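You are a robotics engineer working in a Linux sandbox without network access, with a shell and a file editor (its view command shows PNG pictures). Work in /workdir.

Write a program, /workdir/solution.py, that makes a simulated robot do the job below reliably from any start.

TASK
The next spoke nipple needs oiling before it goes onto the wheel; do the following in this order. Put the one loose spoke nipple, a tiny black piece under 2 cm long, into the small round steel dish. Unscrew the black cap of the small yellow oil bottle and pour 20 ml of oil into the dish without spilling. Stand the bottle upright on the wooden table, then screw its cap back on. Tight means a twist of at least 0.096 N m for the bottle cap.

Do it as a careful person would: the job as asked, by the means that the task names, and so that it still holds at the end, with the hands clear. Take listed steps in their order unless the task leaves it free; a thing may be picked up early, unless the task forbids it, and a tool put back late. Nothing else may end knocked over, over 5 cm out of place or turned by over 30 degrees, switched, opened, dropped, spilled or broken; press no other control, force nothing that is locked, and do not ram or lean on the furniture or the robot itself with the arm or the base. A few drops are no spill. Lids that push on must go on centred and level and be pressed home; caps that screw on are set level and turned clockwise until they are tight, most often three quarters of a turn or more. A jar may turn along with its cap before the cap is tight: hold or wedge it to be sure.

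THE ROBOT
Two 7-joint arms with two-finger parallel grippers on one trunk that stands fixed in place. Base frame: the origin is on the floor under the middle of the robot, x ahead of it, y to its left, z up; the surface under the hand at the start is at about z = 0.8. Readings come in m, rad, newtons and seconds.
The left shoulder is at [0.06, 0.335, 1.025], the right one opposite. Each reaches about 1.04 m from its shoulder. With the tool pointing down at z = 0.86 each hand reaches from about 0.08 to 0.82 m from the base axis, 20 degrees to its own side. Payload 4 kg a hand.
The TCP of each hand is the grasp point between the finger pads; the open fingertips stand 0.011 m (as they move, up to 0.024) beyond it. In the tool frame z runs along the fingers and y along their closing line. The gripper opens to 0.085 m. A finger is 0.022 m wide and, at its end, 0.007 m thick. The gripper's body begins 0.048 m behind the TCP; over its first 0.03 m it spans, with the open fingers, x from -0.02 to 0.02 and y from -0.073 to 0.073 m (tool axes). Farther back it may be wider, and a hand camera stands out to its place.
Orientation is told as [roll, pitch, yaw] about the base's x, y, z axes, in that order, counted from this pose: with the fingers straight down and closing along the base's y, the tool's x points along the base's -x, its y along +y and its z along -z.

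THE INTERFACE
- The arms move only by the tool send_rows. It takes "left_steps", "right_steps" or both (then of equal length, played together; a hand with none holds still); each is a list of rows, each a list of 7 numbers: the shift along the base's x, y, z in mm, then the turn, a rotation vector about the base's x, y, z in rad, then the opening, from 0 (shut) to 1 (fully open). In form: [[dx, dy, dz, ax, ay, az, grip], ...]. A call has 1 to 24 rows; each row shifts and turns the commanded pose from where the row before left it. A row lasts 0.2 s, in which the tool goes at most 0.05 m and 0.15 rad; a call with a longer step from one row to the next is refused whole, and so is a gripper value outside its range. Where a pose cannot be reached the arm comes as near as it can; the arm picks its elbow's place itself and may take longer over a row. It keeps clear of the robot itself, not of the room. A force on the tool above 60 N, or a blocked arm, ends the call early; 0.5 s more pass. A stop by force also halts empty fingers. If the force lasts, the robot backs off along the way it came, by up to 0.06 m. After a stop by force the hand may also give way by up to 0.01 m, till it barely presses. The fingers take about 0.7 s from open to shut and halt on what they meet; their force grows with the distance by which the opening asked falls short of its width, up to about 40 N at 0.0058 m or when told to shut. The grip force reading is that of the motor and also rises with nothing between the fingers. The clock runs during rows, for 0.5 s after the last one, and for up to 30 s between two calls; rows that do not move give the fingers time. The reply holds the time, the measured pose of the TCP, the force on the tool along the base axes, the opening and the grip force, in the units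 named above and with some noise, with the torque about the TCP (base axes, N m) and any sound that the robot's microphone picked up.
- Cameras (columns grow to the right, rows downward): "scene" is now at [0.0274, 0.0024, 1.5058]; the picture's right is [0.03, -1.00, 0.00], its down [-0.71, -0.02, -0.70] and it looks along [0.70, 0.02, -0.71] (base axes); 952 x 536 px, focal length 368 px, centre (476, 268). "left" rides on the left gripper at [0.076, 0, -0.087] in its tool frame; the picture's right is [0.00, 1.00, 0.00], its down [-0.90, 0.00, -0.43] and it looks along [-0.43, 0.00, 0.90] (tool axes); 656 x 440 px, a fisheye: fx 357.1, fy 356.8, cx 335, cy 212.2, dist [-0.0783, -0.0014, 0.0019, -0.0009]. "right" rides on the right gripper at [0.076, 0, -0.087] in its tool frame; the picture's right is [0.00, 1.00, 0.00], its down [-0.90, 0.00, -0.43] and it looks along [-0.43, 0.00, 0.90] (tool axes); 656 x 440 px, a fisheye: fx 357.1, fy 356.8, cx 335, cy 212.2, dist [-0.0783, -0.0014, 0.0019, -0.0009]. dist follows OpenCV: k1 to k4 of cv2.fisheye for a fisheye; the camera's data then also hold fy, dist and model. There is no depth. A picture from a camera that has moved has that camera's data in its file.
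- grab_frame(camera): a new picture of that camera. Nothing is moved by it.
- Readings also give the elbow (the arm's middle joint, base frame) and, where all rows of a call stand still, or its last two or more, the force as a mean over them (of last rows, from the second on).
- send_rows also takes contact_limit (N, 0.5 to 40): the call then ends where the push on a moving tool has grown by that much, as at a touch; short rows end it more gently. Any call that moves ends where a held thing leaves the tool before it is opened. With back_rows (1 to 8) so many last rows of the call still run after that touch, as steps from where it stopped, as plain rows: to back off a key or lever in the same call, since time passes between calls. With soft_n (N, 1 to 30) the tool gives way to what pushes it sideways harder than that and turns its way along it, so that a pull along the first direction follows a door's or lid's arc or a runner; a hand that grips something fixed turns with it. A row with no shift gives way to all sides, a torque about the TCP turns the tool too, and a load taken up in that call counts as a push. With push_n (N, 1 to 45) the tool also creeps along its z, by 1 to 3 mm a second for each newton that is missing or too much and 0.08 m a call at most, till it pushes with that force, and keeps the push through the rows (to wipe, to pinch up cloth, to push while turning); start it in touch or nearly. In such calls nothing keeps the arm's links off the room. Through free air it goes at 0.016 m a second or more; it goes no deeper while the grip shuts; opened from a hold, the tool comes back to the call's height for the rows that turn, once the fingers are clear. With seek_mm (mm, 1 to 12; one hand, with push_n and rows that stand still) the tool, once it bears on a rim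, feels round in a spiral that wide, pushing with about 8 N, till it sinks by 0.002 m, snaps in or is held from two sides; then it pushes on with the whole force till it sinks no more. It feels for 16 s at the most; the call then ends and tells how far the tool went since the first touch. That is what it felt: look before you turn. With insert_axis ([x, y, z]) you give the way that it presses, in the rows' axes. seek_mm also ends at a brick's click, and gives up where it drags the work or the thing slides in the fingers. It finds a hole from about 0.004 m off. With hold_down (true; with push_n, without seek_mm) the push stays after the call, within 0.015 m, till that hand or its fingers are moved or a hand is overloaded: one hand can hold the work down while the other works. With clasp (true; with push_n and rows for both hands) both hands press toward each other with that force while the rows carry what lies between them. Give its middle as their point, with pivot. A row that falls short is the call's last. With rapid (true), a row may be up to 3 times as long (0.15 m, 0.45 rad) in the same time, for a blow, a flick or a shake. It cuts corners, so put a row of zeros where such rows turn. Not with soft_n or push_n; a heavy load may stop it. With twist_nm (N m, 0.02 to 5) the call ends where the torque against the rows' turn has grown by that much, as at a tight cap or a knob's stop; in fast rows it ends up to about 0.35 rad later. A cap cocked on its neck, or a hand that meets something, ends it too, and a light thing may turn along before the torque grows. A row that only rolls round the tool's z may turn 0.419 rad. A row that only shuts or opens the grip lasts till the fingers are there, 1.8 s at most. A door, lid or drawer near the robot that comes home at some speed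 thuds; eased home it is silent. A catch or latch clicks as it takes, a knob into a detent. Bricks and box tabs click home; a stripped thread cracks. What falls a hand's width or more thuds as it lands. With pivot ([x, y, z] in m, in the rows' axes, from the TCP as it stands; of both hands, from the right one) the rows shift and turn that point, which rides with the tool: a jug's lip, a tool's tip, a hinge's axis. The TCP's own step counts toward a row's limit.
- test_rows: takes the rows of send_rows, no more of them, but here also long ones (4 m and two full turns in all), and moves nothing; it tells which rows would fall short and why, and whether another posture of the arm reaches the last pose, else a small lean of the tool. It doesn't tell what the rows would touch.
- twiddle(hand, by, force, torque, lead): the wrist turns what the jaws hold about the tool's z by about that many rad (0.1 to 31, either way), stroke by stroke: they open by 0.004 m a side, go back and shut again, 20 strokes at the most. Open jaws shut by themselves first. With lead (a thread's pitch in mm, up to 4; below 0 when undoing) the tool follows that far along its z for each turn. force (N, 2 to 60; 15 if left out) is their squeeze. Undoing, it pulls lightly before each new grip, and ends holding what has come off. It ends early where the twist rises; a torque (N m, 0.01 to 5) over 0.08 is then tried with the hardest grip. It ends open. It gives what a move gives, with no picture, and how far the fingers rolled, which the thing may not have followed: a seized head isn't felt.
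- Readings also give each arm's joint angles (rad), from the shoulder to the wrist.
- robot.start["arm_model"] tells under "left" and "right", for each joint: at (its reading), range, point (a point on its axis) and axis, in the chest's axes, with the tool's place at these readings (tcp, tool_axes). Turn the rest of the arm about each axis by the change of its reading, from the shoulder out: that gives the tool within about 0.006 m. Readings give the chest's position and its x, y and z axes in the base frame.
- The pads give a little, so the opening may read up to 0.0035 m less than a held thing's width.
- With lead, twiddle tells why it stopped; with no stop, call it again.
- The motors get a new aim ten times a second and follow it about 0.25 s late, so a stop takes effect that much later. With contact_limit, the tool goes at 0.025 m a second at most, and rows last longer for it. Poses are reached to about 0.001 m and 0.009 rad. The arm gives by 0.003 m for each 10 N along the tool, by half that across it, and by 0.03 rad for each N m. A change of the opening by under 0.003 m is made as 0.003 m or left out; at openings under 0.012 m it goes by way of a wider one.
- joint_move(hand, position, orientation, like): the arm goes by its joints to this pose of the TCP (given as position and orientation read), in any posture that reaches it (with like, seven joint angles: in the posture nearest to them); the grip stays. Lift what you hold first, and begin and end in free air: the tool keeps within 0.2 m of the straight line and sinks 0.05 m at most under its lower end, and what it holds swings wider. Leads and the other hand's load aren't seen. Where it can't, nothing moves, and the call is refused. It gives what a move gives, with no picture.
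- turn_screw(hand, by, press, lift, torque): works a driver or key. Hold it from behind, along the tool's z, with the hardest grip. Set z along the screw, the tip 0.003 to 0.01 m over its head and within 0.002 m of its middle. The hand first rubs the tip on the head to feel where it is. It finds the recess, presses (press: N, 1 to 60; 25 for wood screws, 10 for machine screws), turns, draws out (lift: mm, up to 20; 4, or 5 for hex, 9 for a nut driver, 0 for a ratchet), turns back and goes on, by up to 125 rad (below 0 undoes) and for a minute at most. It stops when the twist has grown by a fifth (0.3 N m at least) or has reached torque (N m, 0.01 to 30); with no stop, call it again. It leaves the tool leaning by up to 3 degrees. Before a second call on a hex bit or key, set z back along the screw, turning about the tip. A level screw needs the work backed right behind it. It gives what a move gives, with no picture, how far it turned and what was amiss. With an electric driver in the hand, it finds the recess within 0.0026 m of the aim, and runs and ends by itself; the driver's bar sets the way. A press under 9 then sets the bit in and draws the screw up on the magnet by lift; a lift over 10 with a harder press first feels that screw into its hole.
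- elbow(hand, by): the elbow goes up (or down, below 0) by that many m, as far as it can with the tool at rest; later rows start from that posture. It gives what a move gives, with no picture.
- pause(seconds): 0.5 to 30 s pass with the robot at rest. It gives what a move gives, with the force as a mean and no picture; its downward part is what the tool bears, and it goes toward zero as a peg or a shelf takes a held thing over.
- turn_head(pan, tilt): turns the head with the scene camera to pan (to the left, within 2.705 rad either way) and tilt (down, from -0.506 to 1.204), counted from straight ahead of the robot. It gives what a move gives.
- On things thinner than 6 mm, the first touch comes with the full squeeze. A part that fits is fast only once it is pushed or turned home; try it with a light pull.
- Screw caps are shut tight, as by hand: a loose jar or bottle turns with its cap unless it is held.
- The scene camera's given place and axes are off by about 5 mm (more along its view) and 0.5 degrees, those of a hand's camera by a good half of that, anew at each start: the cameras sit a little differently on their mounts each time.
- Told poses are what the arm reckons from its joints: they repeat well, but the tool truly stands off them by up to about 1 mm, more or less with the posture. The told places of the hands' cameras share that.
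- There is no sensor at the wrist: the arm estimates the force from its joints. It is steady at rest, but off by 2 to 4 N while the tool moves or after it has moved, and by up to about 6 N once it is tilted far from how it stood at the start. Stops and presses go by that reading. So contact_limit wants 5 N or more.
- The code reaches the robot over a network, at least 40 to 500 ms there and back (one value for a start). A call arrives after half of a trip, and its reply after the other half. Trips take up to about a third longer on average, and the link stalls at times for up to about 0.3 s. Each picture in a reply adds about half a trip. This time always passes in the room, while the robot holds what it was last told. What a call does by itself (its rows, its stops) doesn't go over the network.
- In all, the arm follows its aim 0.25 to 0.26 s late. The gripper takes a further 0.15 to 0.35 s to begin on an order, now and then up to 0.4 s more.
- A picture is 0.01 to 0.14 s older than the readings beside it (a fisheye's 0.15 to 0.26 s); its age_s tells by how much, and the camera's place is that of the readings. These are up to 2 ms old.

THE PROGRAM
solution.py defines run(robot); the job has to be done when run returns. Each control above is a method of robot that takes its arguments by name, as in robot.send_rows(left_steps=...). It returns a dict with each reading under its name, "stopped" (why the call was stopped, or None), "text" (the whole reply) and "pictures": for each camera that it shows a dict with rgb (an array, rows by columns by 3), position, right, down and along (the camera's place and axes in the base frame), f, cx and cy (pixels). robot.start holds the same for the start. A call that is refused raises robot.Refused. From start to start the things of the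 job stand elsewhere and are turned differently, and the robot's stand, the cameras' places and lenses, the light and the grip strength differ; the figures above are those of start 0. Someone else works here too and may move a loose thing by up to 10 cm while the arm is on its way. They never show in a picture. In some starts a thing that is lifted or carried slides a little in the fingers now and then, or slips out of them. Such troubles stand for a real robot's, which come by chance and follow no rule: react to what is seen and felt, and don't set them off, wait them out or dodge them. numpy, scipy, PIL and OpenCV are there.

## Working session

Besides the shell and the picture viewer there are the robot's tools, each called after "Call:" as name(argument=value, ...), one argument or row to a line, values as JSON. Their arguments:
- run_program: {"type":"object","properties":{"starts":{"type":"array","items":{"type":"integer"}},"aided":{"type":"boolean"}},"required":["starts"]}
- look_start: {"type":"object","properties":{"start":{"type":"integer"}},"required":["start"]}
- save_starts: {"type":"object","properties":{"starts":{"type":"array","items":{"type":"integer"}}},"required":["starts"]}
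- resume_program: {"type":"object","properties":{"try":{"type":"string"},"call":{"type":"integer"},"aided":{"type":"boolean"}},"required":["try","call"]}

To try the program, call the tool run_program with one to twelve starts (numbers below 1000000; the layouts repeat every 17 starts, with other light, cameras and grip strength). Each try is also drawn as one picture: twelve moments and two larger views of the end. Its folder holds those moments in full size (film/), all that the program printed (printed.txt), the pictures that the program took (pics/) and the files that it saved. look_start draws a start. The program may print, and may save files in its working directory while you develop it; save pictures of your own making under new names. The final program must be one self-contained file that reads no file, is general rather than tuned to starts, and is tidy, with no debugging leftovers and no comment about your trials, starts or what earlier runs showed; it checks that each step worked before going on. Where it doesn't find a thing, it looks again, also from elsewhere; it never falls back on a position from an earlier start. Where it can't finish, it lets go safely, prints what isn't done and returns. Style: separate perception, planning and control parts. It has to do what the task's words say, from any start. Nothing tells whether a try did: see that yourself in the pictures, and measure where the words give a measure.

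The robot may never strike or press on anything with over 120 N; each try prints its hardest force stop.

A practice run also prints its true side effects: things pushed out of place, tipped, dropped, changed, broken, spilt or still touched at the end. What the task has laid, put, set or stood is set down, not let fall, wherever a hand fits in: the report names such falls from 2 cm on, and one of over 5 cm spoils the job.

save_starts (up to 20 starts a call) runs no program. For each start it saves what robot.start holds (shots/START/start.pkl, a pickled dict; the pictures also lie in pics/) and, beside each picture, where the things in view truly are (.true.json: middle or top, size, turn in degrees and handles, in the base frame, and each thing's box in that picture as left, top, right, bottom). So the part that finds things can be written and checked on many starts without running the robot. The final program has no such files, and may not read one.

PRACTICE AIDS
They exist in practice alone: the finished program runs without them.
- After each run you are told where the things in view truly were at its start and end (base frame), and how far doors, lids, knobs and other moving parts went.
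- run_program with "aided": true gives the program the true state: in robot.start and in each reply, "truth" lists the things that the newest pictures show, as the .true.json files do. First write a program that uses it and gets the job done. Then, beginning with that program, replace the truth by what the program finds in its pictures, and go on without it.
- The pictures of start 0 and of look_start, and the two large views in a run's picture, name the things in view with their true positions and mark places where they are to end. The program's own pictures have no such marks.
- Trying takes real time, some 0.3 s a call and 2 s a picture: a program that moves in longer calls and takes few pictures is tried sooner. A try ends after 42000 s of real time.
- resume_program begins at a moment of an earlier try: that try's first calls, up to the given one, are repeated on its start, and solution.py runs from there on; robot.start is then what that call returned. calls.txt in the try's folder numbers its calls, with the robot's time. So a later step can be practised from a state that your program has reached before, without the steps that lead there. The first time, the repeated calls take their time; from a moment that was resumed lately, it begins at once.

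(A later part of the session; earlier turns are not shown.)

Call:
run_program(
  starts=[6001,6004,6005,6008,6009,6010,6011,6012,6013,6016],
)

```text
start 6001: the program ran to its end; ended at 283 s after 149 calls; force stops 0; side effects: none; picture: runs/037_start6001/film.png
truly, at the start (base frame, m): spoke nipple middle [0.557, -0.171, 0.803], turned -91.0 degrees; nipple dish middle [0.655, -0.176, 0.811], turned 51.0 degrees; oil bottle middle [0.553, 0.348, 0.846], turned -78.0 degrees; lacing table top [0.69, 0.02, 0.8], turned -90.0 degrees; bottle cap middle [0.553, 0.348, 0.888], turned -78.0 degrees; spoke middle [0.598, 0.094, 0.802], turned 176.0 degrees; spoke middle [0.612, 0.084, 0.802], turned 4.0 degrees; spoke middle [0.626, 0.085, 0.802], turned 177.0 degrees; spoke middle [0.654, 0.097, 0.802], turned 5.0 degrees; spoke middle [0.639, 0.068, 0.802], turned 4.0 degrees; shop rag middle [0.675, 0.502, 0.801], its own corners [[0.571, 0.544, 0.801], [0.572, 0.544, 0.803], [0.771, 0.553, 0.802], [0.77, 0.555, 0.801]], 52% lying open; spoke middle [0.667, 0.079, 0.802], turned 4.0 degrees; spoke middle [0.681, 0.086, 0.802], turned 177.0 degrees; spoke middle [0.695, 0.078, 0.802], turned 177.0 degrees
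truly, at the end (base frame, m): nipple dish middle [0.655, -0.176, 0.811], turned 51.0 degrees; oil bottle middle [0.48, 0.11, 0.846], turned -77.0 degrees; lacing table top [0.69, 0.02, 0.8], turned -90.0 degrees; bottle cap middle [0.48, 0.11, 0.889], turned 12.0 degrees; shop rag middle [0.675, 0.502, 0.801], its own corners [[0.571, 0.544, 0.801], [0.572, 0.544, 0.803], [0.771, 0.553, 0.802], [0.77, 0.555, 0.801]], 52% lying open; kitchen scale tare button middle [0.495, -0.674, 0.879], slid to -0.0 (shut 0.0, open 0.002); spoke key middle [0.683, -0.482, 0.804], turned 30.0 degrees
truly, parts that move: kitchen scale tare button slides from 0 (shut) to 2 (open) mm: -0 at the start, -0 to -0 on the way, -0 at the end
Done, with about 21 ml of oil in the dish.

start 6004: the program ran to its end; ended at 280 s after 148 calls; force stops 0; side effects: none; picture: runs/037_start6004/film.png
truly, at the start (base frame, m): spoke nipple middle [0.507, -0.171, 0.803], turned -91.0 degrees; nipple dish middle [0.324, -0.045, 0.811], turned 73.0 degrees; oil bottle middle [0.411, 0.347, 0.846], turned -132.0 degrees; lacing table top [0.64, 0.02, 0.8], turned -90.0 degrees; bottle cap middle [0.411, 0.347, 0.888], turned -132.0 degrees; spoke middle [0.548, 0.094, 0.802], turned 176.0 degrees; shop rag middle [0.625, 0.502, 0.801], its own corners [[0.521, 0.544, 0.801], [0.522, 0.544, 0.803], [0.721, 0.553, 0.802], [0.72, 0.556, 0.801]], 52% lying open; spoke middle [0.562, 0.084, 0.802], turned 4.0 degrees; spoke middle [0.576, 0.085, 0.802], turned 177.0 degrees; spoke middle [0.589, 0.068, 0.802], turned 4.0 degrees; spoke middle [0.604, 0.097, 0.802], turned 5.0 degrees; spoke middle [0.617, 0.079, 0.802], turned 4.0 degrees; spoke middle [0.631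, 0.086, 0.802], turned 177.0 degrees; spoke middle [0.645, 0.078, 0.802], turned 177.0 degrees; spoke middle [0.66, 0.072, 0.802], turned 178.0 degrees; spoke middle [0.674, 0.074, 0.802], turned 178.0 degrees
truly, at the end (base frame, m): nipple dish middle [0.324, -0.045, 0.811], turned 73.0 degrees; oil bottle middle [0.36, 0.199, 0.846], turned -134.0 degrees; lacing table top [0.64, 0.02, 0.8], turned -90.0 degrees; bottle cap middle [0.36, 0.199, 0.889], turned -43.0 degrees; shop rag middle [0.625, 0.502, 0.801], its own corners [[0.521, 0.544, 0.801], [0.522, 0.544, 0.803], [0.721, 0.553, 0.802], [0.72, 0.556, 0.801]], 52% lying open; spoke key middle [0.633, -0.482, 0.804], turned 30.0 degrees; kitchen scale tare button middle [0.445, -0.674, 0.879], slid to -0.0 (shut 0.0, open 0.002); spoke middle [0.548, 0.094, 0.802], turned 176.0 degrees
truly, parts that move: kitchen scale tare button slides from 0 (shut) to 2 (open) mm: -0 at the start, -0 to -0 on the way, -0 at the end
Done, with about 20 ml of oil in the dish.

start 6005: the program ran to its end; ended at 299 s after 135 calls; force stops 0; side effects: none; picture: runs/037_start6005/film.png
truly, at the start (base frame, m): nipple dish middle [0.514, 0.13, 0.811], turned 29.0 degrees; oil bottle middle [0.373, 0.054, 0.846], turned 134.0 degrees; lacing table top [0.69, 0.02, 0.8], turned -90.0 degrees; bottle cap middle [0.373, 0.054, 0.888], turned 134.0 degrees; spoke middle [0.598, 0.094, 0.802], turned 176.0 degrees
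truly, at the end (base frame, m): spoke nipple middle [0.512, 0.131, 0.81], turned -84.0 degrees; nipple dish middle [0.514, 0.13, 0.811], turned 29.0 degrees; oil bottle middle [0.372, 0.054, 0.846], turned 130.0 degrees; lacing table top [0.69, 0.02, 0.8], turned -90.0 degrees; shop rag middle [0.675, 0.502, 0.801], its own corners [[0.571, 0.544, 0.801], [0.572, 0.544, 0.803], [0.771, 0.553, 0.802], [0.77, 0.555, 0.801]], 52% lying open; kitchen scale tare button middle [0.495, -0.674, 0.879], slid to -0.0 (shut 0.0, open 0.002); spoke key middle [0.683, -0.482, 0.804], turned 30.0 degrees; bottle cap middle [0.372, 0.054, 0.889], turned -140.0 degrees
truly, parts that move: kitchen scale tare button slides from 0 (shut) to 2 (open) mm: -0 at the start, -0 to -0 on the way, -0 at the end
Done, with about 20 ml of oil in the dish.

start 6008: the program ran to its end; ended at 285 s after 149 calls; force stops 0; side effects: none; picture: runs/037_start6008/film.png
truly, at the start (base frame, m): nipple dish middle [0.412, -0.12, 0.811], turned -83.0 degrees; oil bottle middle [0.504, 0.184, 0.846], turned 22.0 degrees; lacing table top [0.69, 0.07, 0.8], turned -90.0 degrees; bottle cap middle [0.504, 0.184, 0.888], turned 22.0 degrees; spoke middle [0.598, 0.144, 0.802], turned 176.0 degrees; spoke middle [0.612, 0.134, 0.802], turned 4.0 degrees; spoke middle [0.626, 0.135, 0.802], turned 177.0 degrees; spoke middle [0.639, 0.118, 0.802], turned 4.0 degrees; spoke middle [0.654, 0.147, 0.802], turned 5.0 degrees; spoke middle [0.667, 0.129, 0.802], turned 4.0 degrees; spoke middle [0.681, 0.136, 0.802], turned 177.0 degrees; spoke middle [0.695, 0.128, 0.802], turned 177.0 degrees; spoke middle [0.71, 0.122, 0.802], turned 178.0 degrees
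truly, at the end (base frame, m): nipple dish middle [0.412, -0.12, 0.811], turned -83.0 degrees; oil bottle middle [0.469, 0.121, 0.846], turned 17.0 degrees; lacing table top [0.69, 0.07, 0.8], turned -90.0 degrees; bottle cap middle [0.469, 0.121, 0.888], turned 114.0 degrees; kitchen scale tare button middle [0.495, -0.624, 0.879], slid to -0.0 (shut 0.0, open 0.002); spoke key middle [0.683, -0.432, 0.804], turned 30.0 degrees; shop rag middle [0.675, 0.552, 0.801], its own corners [[0.571, 0.594, 0.801], [0.572, 0.594, 0.803], [0.771, 0.603, 0.802], [0.77, 0.605, 0.801]], 52% lying open; spoke middle [0.598, 0.144, 0.802], turned 176.0 degrees; large sprocket middle [0.28, -0.68, 0.861], turned -90.0 degrees; spoke middle [0.612, 0.134, 0.802], turned 4.0 degrees; spoke middle [0.626, 0.135, 0.802], turned 177.0 degrees
truly, parts that move: kitchen scale tare button slides from 0 (shut) to 2 (open) mm: -0 at the start, -0 to -0 on the way, -0 at the end
Done, with about 21 ml of oil in the dish.

start 6009: the program ran to its end; ended at 290 s after 137 calls; force stops 0; side effects: none; picture: runs/037_start6009/film.png
truly, at the start (base frame, m): nipple dish middle [0.596, -0.093, 0.811], turned 17.0 degrees; oil bottle middle [0.343, 0.121, 0.846], turned 97.0 degrees; lacing table top [0.64, 0.07, 0.8], turned -90.0 degrees; bottle cap middle [0.343, 0.121, 0.888], turned 97.0 degrees; spoke middle [0.548, 0.144, 0.802], turned 176.0 degrees; spoke middle [0.562, 0.134, 0.802], turned 4.0 degrees; spoke middle [0.576, 0.135, 0.802], turned 177.0 degrees; spoke middle [0.589, 0.118, 0.802], turned 4.0 degrees; spoke middle [0.604, 0.147, 0.802], turned 5.0 degrees; spoke middle [0.617, 0.129, 0.802], turned 4.0 degrees; spoke middle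 [0.631, 0.136, 0.802], turned 177.0 degrees; spoke middle [0.645, 0.128, 0.802], turned 177.0 degrees; spoke middle [0.66, 0.122, 0.802], turned 178.0 degrees; spoke middle [0.674, 0.124, 0.802], turned 178.0 degrees; spoke middle [0.686, 0.133, 0.802], turned 178.0 degrees; spoke middle [0.701, 0.139, 0.802], turned 5.0 degrees
truly, at the end (base frame, m): nipple dish middle [0.596, -0.093, 0.811], turned 17.0 degrees; oil bottle middle [0.342, 0.122, 0.846], turned 95.0 degrees; lacing table top [0.64, 0.07, 0.8], turned -90.0 degrees; kitchen scale tare button middle [0.445, -0.624, 0.879], slid to -0.0 (shut 0.0, open 0.002); bottle cap middle [0.342, 0.122, 0.889], turned -174.0 degrees; spoke key middle [0.633, -0.432, 0.804], turned 30.0 degrees; shop rag middle [0.625, 0.552, 0.801], its own corners [[0.521, 0.594, 0.801], [0.522, 0.594, 0.803], [0.721, 0.603, 0.802], [0.72, 0.605, 0.801]], 52% lying open; spoke middle [0.548, 0.144, 0.802], turned 176.0 degrees; spoke middle [0.562, 0.134, 0.802], turned 4.0 degrees; spoke middle [0.576, 0.135, 0.802], turned 177.0 degrees; spoke middle [0.604, 0.147, 0.802], turned 5.0 degrees; kitchen scale middle [0.5, -0.71, 0.869], turned 180.0 degrees; spoke middle [0.589, 0.118, 0.802], turned 4.0 degrees; spoke middle [0.617, 0.129, 0.802], turned 4.0 degrees; spoke middle [0.631, 0.136, 0.802], turned 177.0 degrees
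truly, parts that move: kitchen scale tare button slides from 0 (shut) to 2 (open) mm: -0 at the start, -0 to -0 on the way, -0 at the end
Done, with about 20 ml of oil in the dish.

start 6010: the program ran to its end; ended at 271 s after 141 calls; force stops 0; side effects: none; picture: runs/037_start6010/film.png
truly, at the start (base frame, m): nipple dish middle [0.454, 0.058, 0.811], turned -156.0 degrees; oil bottle middle [0.551, 0.107, 0.846], turned 154.0 degrees; lacing table top [0.69, 0.02, 0.8], turned -90.0 degrees; bottle cap middle [0.551, 0.107, 0.888], turned 154.0 degrees; spoke middle [0.612, 0.084, 0.802], turned 4.0 degrees; spoke middle [0.598, 0.094, 0.802], turned 176.0 degrees; spoke middle [0.639, 0.068, 0.802], turned 4.0 degrees; spoke middle [0.626, 0.085, 0.802], turned 177.0 degrees
truly, at the end (base frame, m): nipple dish middle [0.454, 0.058, 0.811], turned -156.0 degrees; oil bottle middle [0.56, -0.019, 0.846], turned 163.0 degrees; lacing table top [0.69, 0.02, 0.8], turned -90.0 degrees; shop rag middle [0.675, 0.502, 0.801], its own corners [[0.571, 0.544, 0.801], [0.572, 0.544, 0.803], [0.771, 0.553, 0.802], [0.77, 0.555, 0.801]], 52% lying open; bottle cap middle [0.56, -0.019, 0.889], turned -116.0 degrees; kitchen scale tare button middle [0.495, -0.674, 0.879], slid to -0.0 (shut 0.0, open 0.002); spoke key middle [0.683, -0.482, 0.804], turned 30.0 degrees
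truly, parts that move: kitchen scale tare button slides from 0 (shut) to 2 (open) mm: -0 at the start, -0 to -0 on the way, -0 at the end
Done, with about 21 ml of oil in the dish.

start 6011: the program ran to its end; ended at 284 s after 136 calls; force stops 0; side effects: none; picture: runs/037_start6011/film.png
truly, at the start (base frame, m): nipple dish middle [0.432, -0.149, 0.811], turned -168.0 degrees; oil bottle middle [0.396, 0.119, 0.846], turned -48.0 degrees; lacing table top [0.69, 0.02, 0.8], turned -90.0 degrees; bottle cap middle [0.396, 0.119, 0.888], turned -48.0 degrees; spoke middle [0.598, 0.094, 0.802], turned 176.0 degrees; spoke middle [0.612, 0.084, 0.802], turned 4.0 degrees; spoke middle [0.626, 0.085, 0.802], turned 177.0 degrees; spoke middle [0.639, 0.068, 0.802], turned 4.0 degrees; spoke middle [0.654, 0.097, 0.802], turned 5.0 degrees; spoke middle [0.667, 0.079, 0.802], turned 4.0 degrees; spoke middle [0.681, 0.086, 0.802], turned 177.0 degrees; spoke middle [0.695, 0.078, 0.802], turned 177.0 degrees; spoke middle [0.71, 0.072, 0.802], turned 178.0 degrees; spoke middle [0.724, 0.074, 0.802], turned 178.0 degrees; spoke middle [0.736, 0.082, 0.802], turned 178.0 degrees; spoke middle [0.751, 0.089, 0.802], turned 5.0 degrees
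truly, at the end (base frame, m): nipple dish middle [0.432, -0.149, 0.811], turned -168.0 degrees; oil bottle middle [0.396, 0.12, 0.846], turned -46.0 degrees; lacing table top [0.69, 0.02, 0.8], turned -90.0 degrees; bottle cap middle [0.396, 0.12, 0.889], turned 43.0 degrees; shop rag middle [0.675, 0.502, 0.801], its own corners [[0.571, 0.544, 0.801], [0.572, 0.544, 0.803], [0.771, 0.553, 0.802], [0.77, 0.555, 0.801]], 52% lying open; kitchen scale tare button middle [0.495, -0.674, 0.879], slid to -0.0 (shut 0.0, open 0.002); spoke key middle [0.683, -0.482, 0.804], turned 30.0 degrees
truly, parts that move: kitchen scale tare button slides from 0 (shut) to 2 (open) mm: -0 at the start, -0 to -0 on the way, -0 at the end
Done, with about 20 ml of oil in the dish.

start 6012: the program ran to its end; ended at 284 s after 152 calls; force stops 0; side effects: none; picture: runs/037_start6012/film.png
truly, at the start (base frame, m): spoke nipple middle [0.507, -0.171, 0.803], turned -91.0 degrees; nipple dish middle [0.356, -0.244, 0.811], turned -33.0 degrees; oil bottle middle [0.456, 0.216, 0.846], turned 169.0 degrees; lacing table top [0.64, 0.02, 0.8], turned -90.0 degrees; bottle cap middle [0.456, 0.216, 0.888], turned 169.0 degrees; spoke middle [0.548, 0.094, 0.802], turned 176.0 degrees; spoke middle [0.562, 0.084, 0.802], turned 4.0 degrees; spoke middle [0.576, 0.085, 0.802], turned 177.0 degrees; spoke middle [0.604, 0.097, 0.802], turned 5.0 degrees; spoke middle [0.589, 0.068, 0.802], turned 4.0 degrees; spoke middle [0.617, 0.079, 0.802], turned 4.0 degrees; spoke middle [0.631, 0.086, 0.802], turned 177.0 degrees; spoke middle [0.645, 0.078, 0.802], turned 177.0 degrees; spoke middle [0.66, 0.072, 0.802], turned 178.0 degrees; spoke middle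 [0.674, 0.074, 0.802], turned 178.0 degrees; spoke middle [0.686, 0.083, 0.802], turned 178.0 degrees
truly, at the end (base frame, m): nipple dish middle [0.356, -0.244, 0.811], turned -33.0 degrees; oil bottle middle [0.421, 0.159, 0.846], turned 165.0 degrees; lacing table top [0.64, 0.02, 0.8], turned -90.0 degrees; bottle cap middle [0.421, 0.159, 0.889], turned -96.0 degrees; shop rag middle [0.625, 0.502, 0.801], its own corners [[0.521, 0.544, 0.801], [0.522, 0.544, 0.803], [0.721, 0.553, 0.802], [0.72, 0.555, 0.801]], 52% lying open; spoke key middle [0.633, -0.482, 0.804], turned 30.0 degrees; kitchen scale tare button middle [0.445, -0.674, 0.879], slid to -0.0 (shut 0.0, open 0.002); spoke middle [0.548, 0.094, 0.802], turned 176.0 degrees
truly, parts that move: kitchen scale tare button slides from 0 (shut) to 2 (open) mm: -0 at the start, -0 to -0 on the way, -0 at the end
Done, with about 20 ml of oil in the dish.

start 6013: the program ran to its end; ended at 284 s after 145 calls; force stops 0; side effects: none; picture: runs/037_start6013/film.png
truly, at the start (base frame, m): nipple dish middle [0.487, -0.144, 0.811], turned -97.0 degrees; oil bottle middle [0.515, 0.276, 0.846], turned -33.0 degrees; lacing table top [0.69, 0.02, 0.8], turned -90.0 degrees; bottle cap middle [0.515, 0.276, 0.888], turned -33.0 degrees; spoke middle [0.612, 0.084, 0.802], turned 4.0 degrees; spoke middle [0.598, 0.094, 0.802], turned 176.0 degrees; spoke middle [0.639, 0.068, 0.802], turned 4.0 degrees; spoke middle [0.626, 0.085, 0.802], turned 177.0 degrees
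truly, at the end (base frame, m): nipple dish middle [0.487, -0.144, 0.811], turned -97.0 degrees; oil bottle middle [0.461, 0.131, 0.846], turned -34.0 degrees; lacing table top [0.69, 0.02, 0.8], turned -90.0 degrees; bottle cap middle [0.461, 0.131, 0.889], turned 58.0 degrees; shop rag middle [0.675, 0.502, 0.801], its own corners [[0.571, 0.544, 0.801], [0.572, 0.544, 0.803], [0.771, 0.553, 0.802], [0.77, 0.555, 0.801]], 52% lying open; kitchen scale tare button middle [0.495, -0.674, 0.879], slid to -0.0 (shut 0.0, open 0.002); spoke key middle [0.683, -0.482, 0.804], turned 30.0 degrees
truly, parts that move: kitchen scale tare button slides from 0 (shut) to 2 (open) mm: -0 at the start, -0 to -0 on the way, -0 at the end
Done, with about 21 ml of oil in the dish.

start 6016: the program ran to its end; ended at 318 s after 137 calls; force stops 0; side effects: none; picture: runs/037_start6016/film.png
truly, at the start (base frame, m): nipple dish middle [0.422, -0.249, 0.811], turned -97.0 degrees; oil bottle middle [0.487, 0.028, 0.846], turned 81.0 degrees; lacing table top [0.74, -0.03, 0.8], turned -90.0 degrees; bottle cap middle [0.487, 0.028, 0.888], turned 81.0 degrees
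truly, at the end (base frame, m): nipple dish middle [0.422, -0.249, 0.811], turned -97.0 degrees; oil bottle middle [0.486, 0.028, 0.846], turned 75.0 degrees; lacing table top [0.74, -0.03, 0.8], turned -90.0 degrees; bottle cap middle [0.486, 0.028, 0.889], turned 170.0 degrees; shop rag middle [0.725, 0.452, 0.801], its own corners [[0.621, 0.494, 0.801], [0.622, 0.494, 0.803], [0.821, 0.503, 0.802], [0.82, 0.505, 0.801]], 52% lying open
truly, parts that move: kitchen scale tare button slides from 0 (shut) to 2 (open) mm: -0 at the start, -0 to -0 on the way, -0 at the end
Done, with about 20 ml of oil in the dish.
```

```bash
cd /workdir/dev; python3 ver.py 037; cmp ../solution.py ../runs/037_start6001/solution.py && echo same; cat ../runs/029_start2010/printed.txt | sort | uniq -c; grep -l Setback ../runs/0{29,33,34,36,37}_*/printed.txt
```

```text
037_start6001 rim z 0.8253 colour/level: 16.7/17.6 17.1/18.0 17.9/19.6 18.6/19.6 20.0/21.4
037_start6004 rim z 0.8184 colour/level: 11.8/3.2 16.2/17.6 16.5/18.0 18.0/20.9 19.8/22.3
037_start6005 rim z 0.8240 colour/level: 11.9/0.0 15.8/14.8 16.2/15.2 18.4/16.8 21.0/18.4
037_start6008 rim z 0.8205 colour/level: 17.2/17.2 17.6/17.6 18.9/18.8 19.7/19.2 21.9/21.4
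037_start6009 rim z 0.8172 colour/level: 16.0/17.6 16.8/18.0 17.5/15.2 18.9/18.4 19.4/20.5
037_start6010 rim z 0.8225 colour/level: 15.7/15.6 17.4/16.8 19.2/18.4 19.9/18.4 20.6/19.2
037_start6011 rim z 0.8255 colour/level: 12.5/1.2 16.4/16.8 16.5/17.2 19.4/18.8 20.7/20.5
037_start6012 rim z 0.8193 colour/level: 15.5/17.2 16.4/18.0 18.3/20.0 19.2/20.5 20.1/20.5
037_start6013 rim z 0.8199 colour/level: 16.2/17.6 16.9/17.6 17.5/18.4 18.1/18.4 20.9/20.0
037_start6016 rim z 0.8212 colour/level: 11.7/0.8 14.9/16.4 16.1/17.2 18.3/18.8 19.6/19.6
same
      1 Not done: put the nipple into the dish; unscrew the cap; pour the oil; stand the bottle on the table; screw the cap back on.
      5 Setback: the nipple is nowhere to be seen.
../runs/029_start2010/printed.txt
../runs/034_start4019/printed.txt
../runs/036_start123457/printed.txt
../runs/036_start250003/printed.txt
../runs/036_start999331/printed.txt
```

View /tmp/a.png

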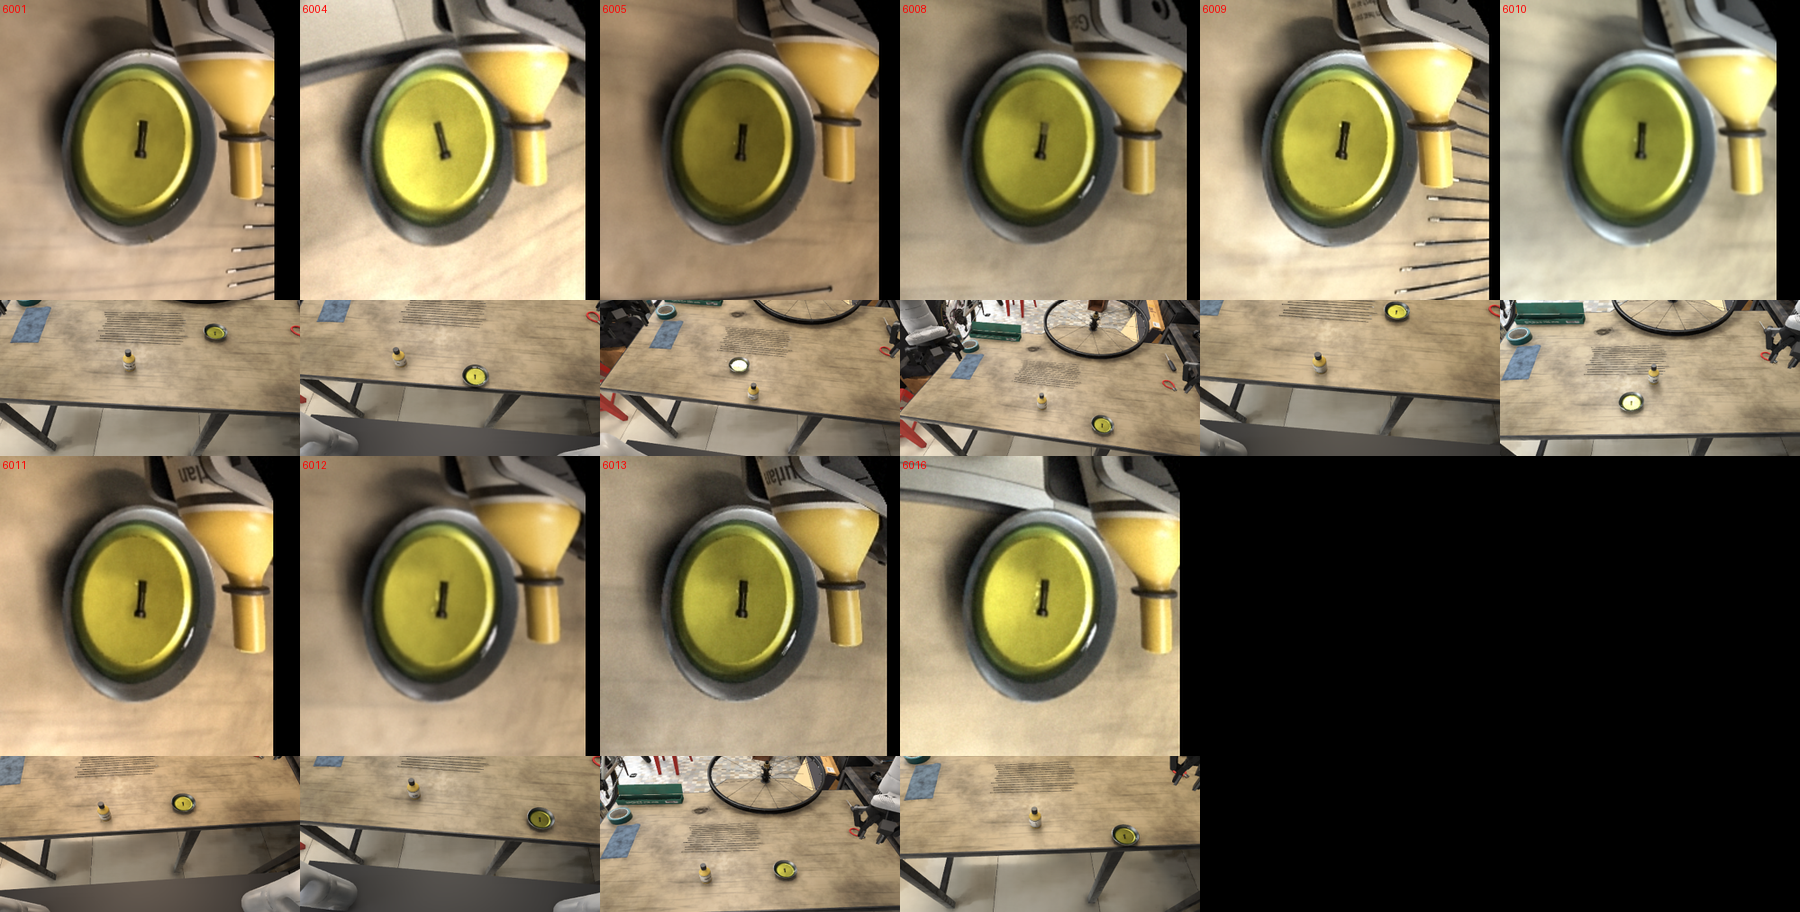

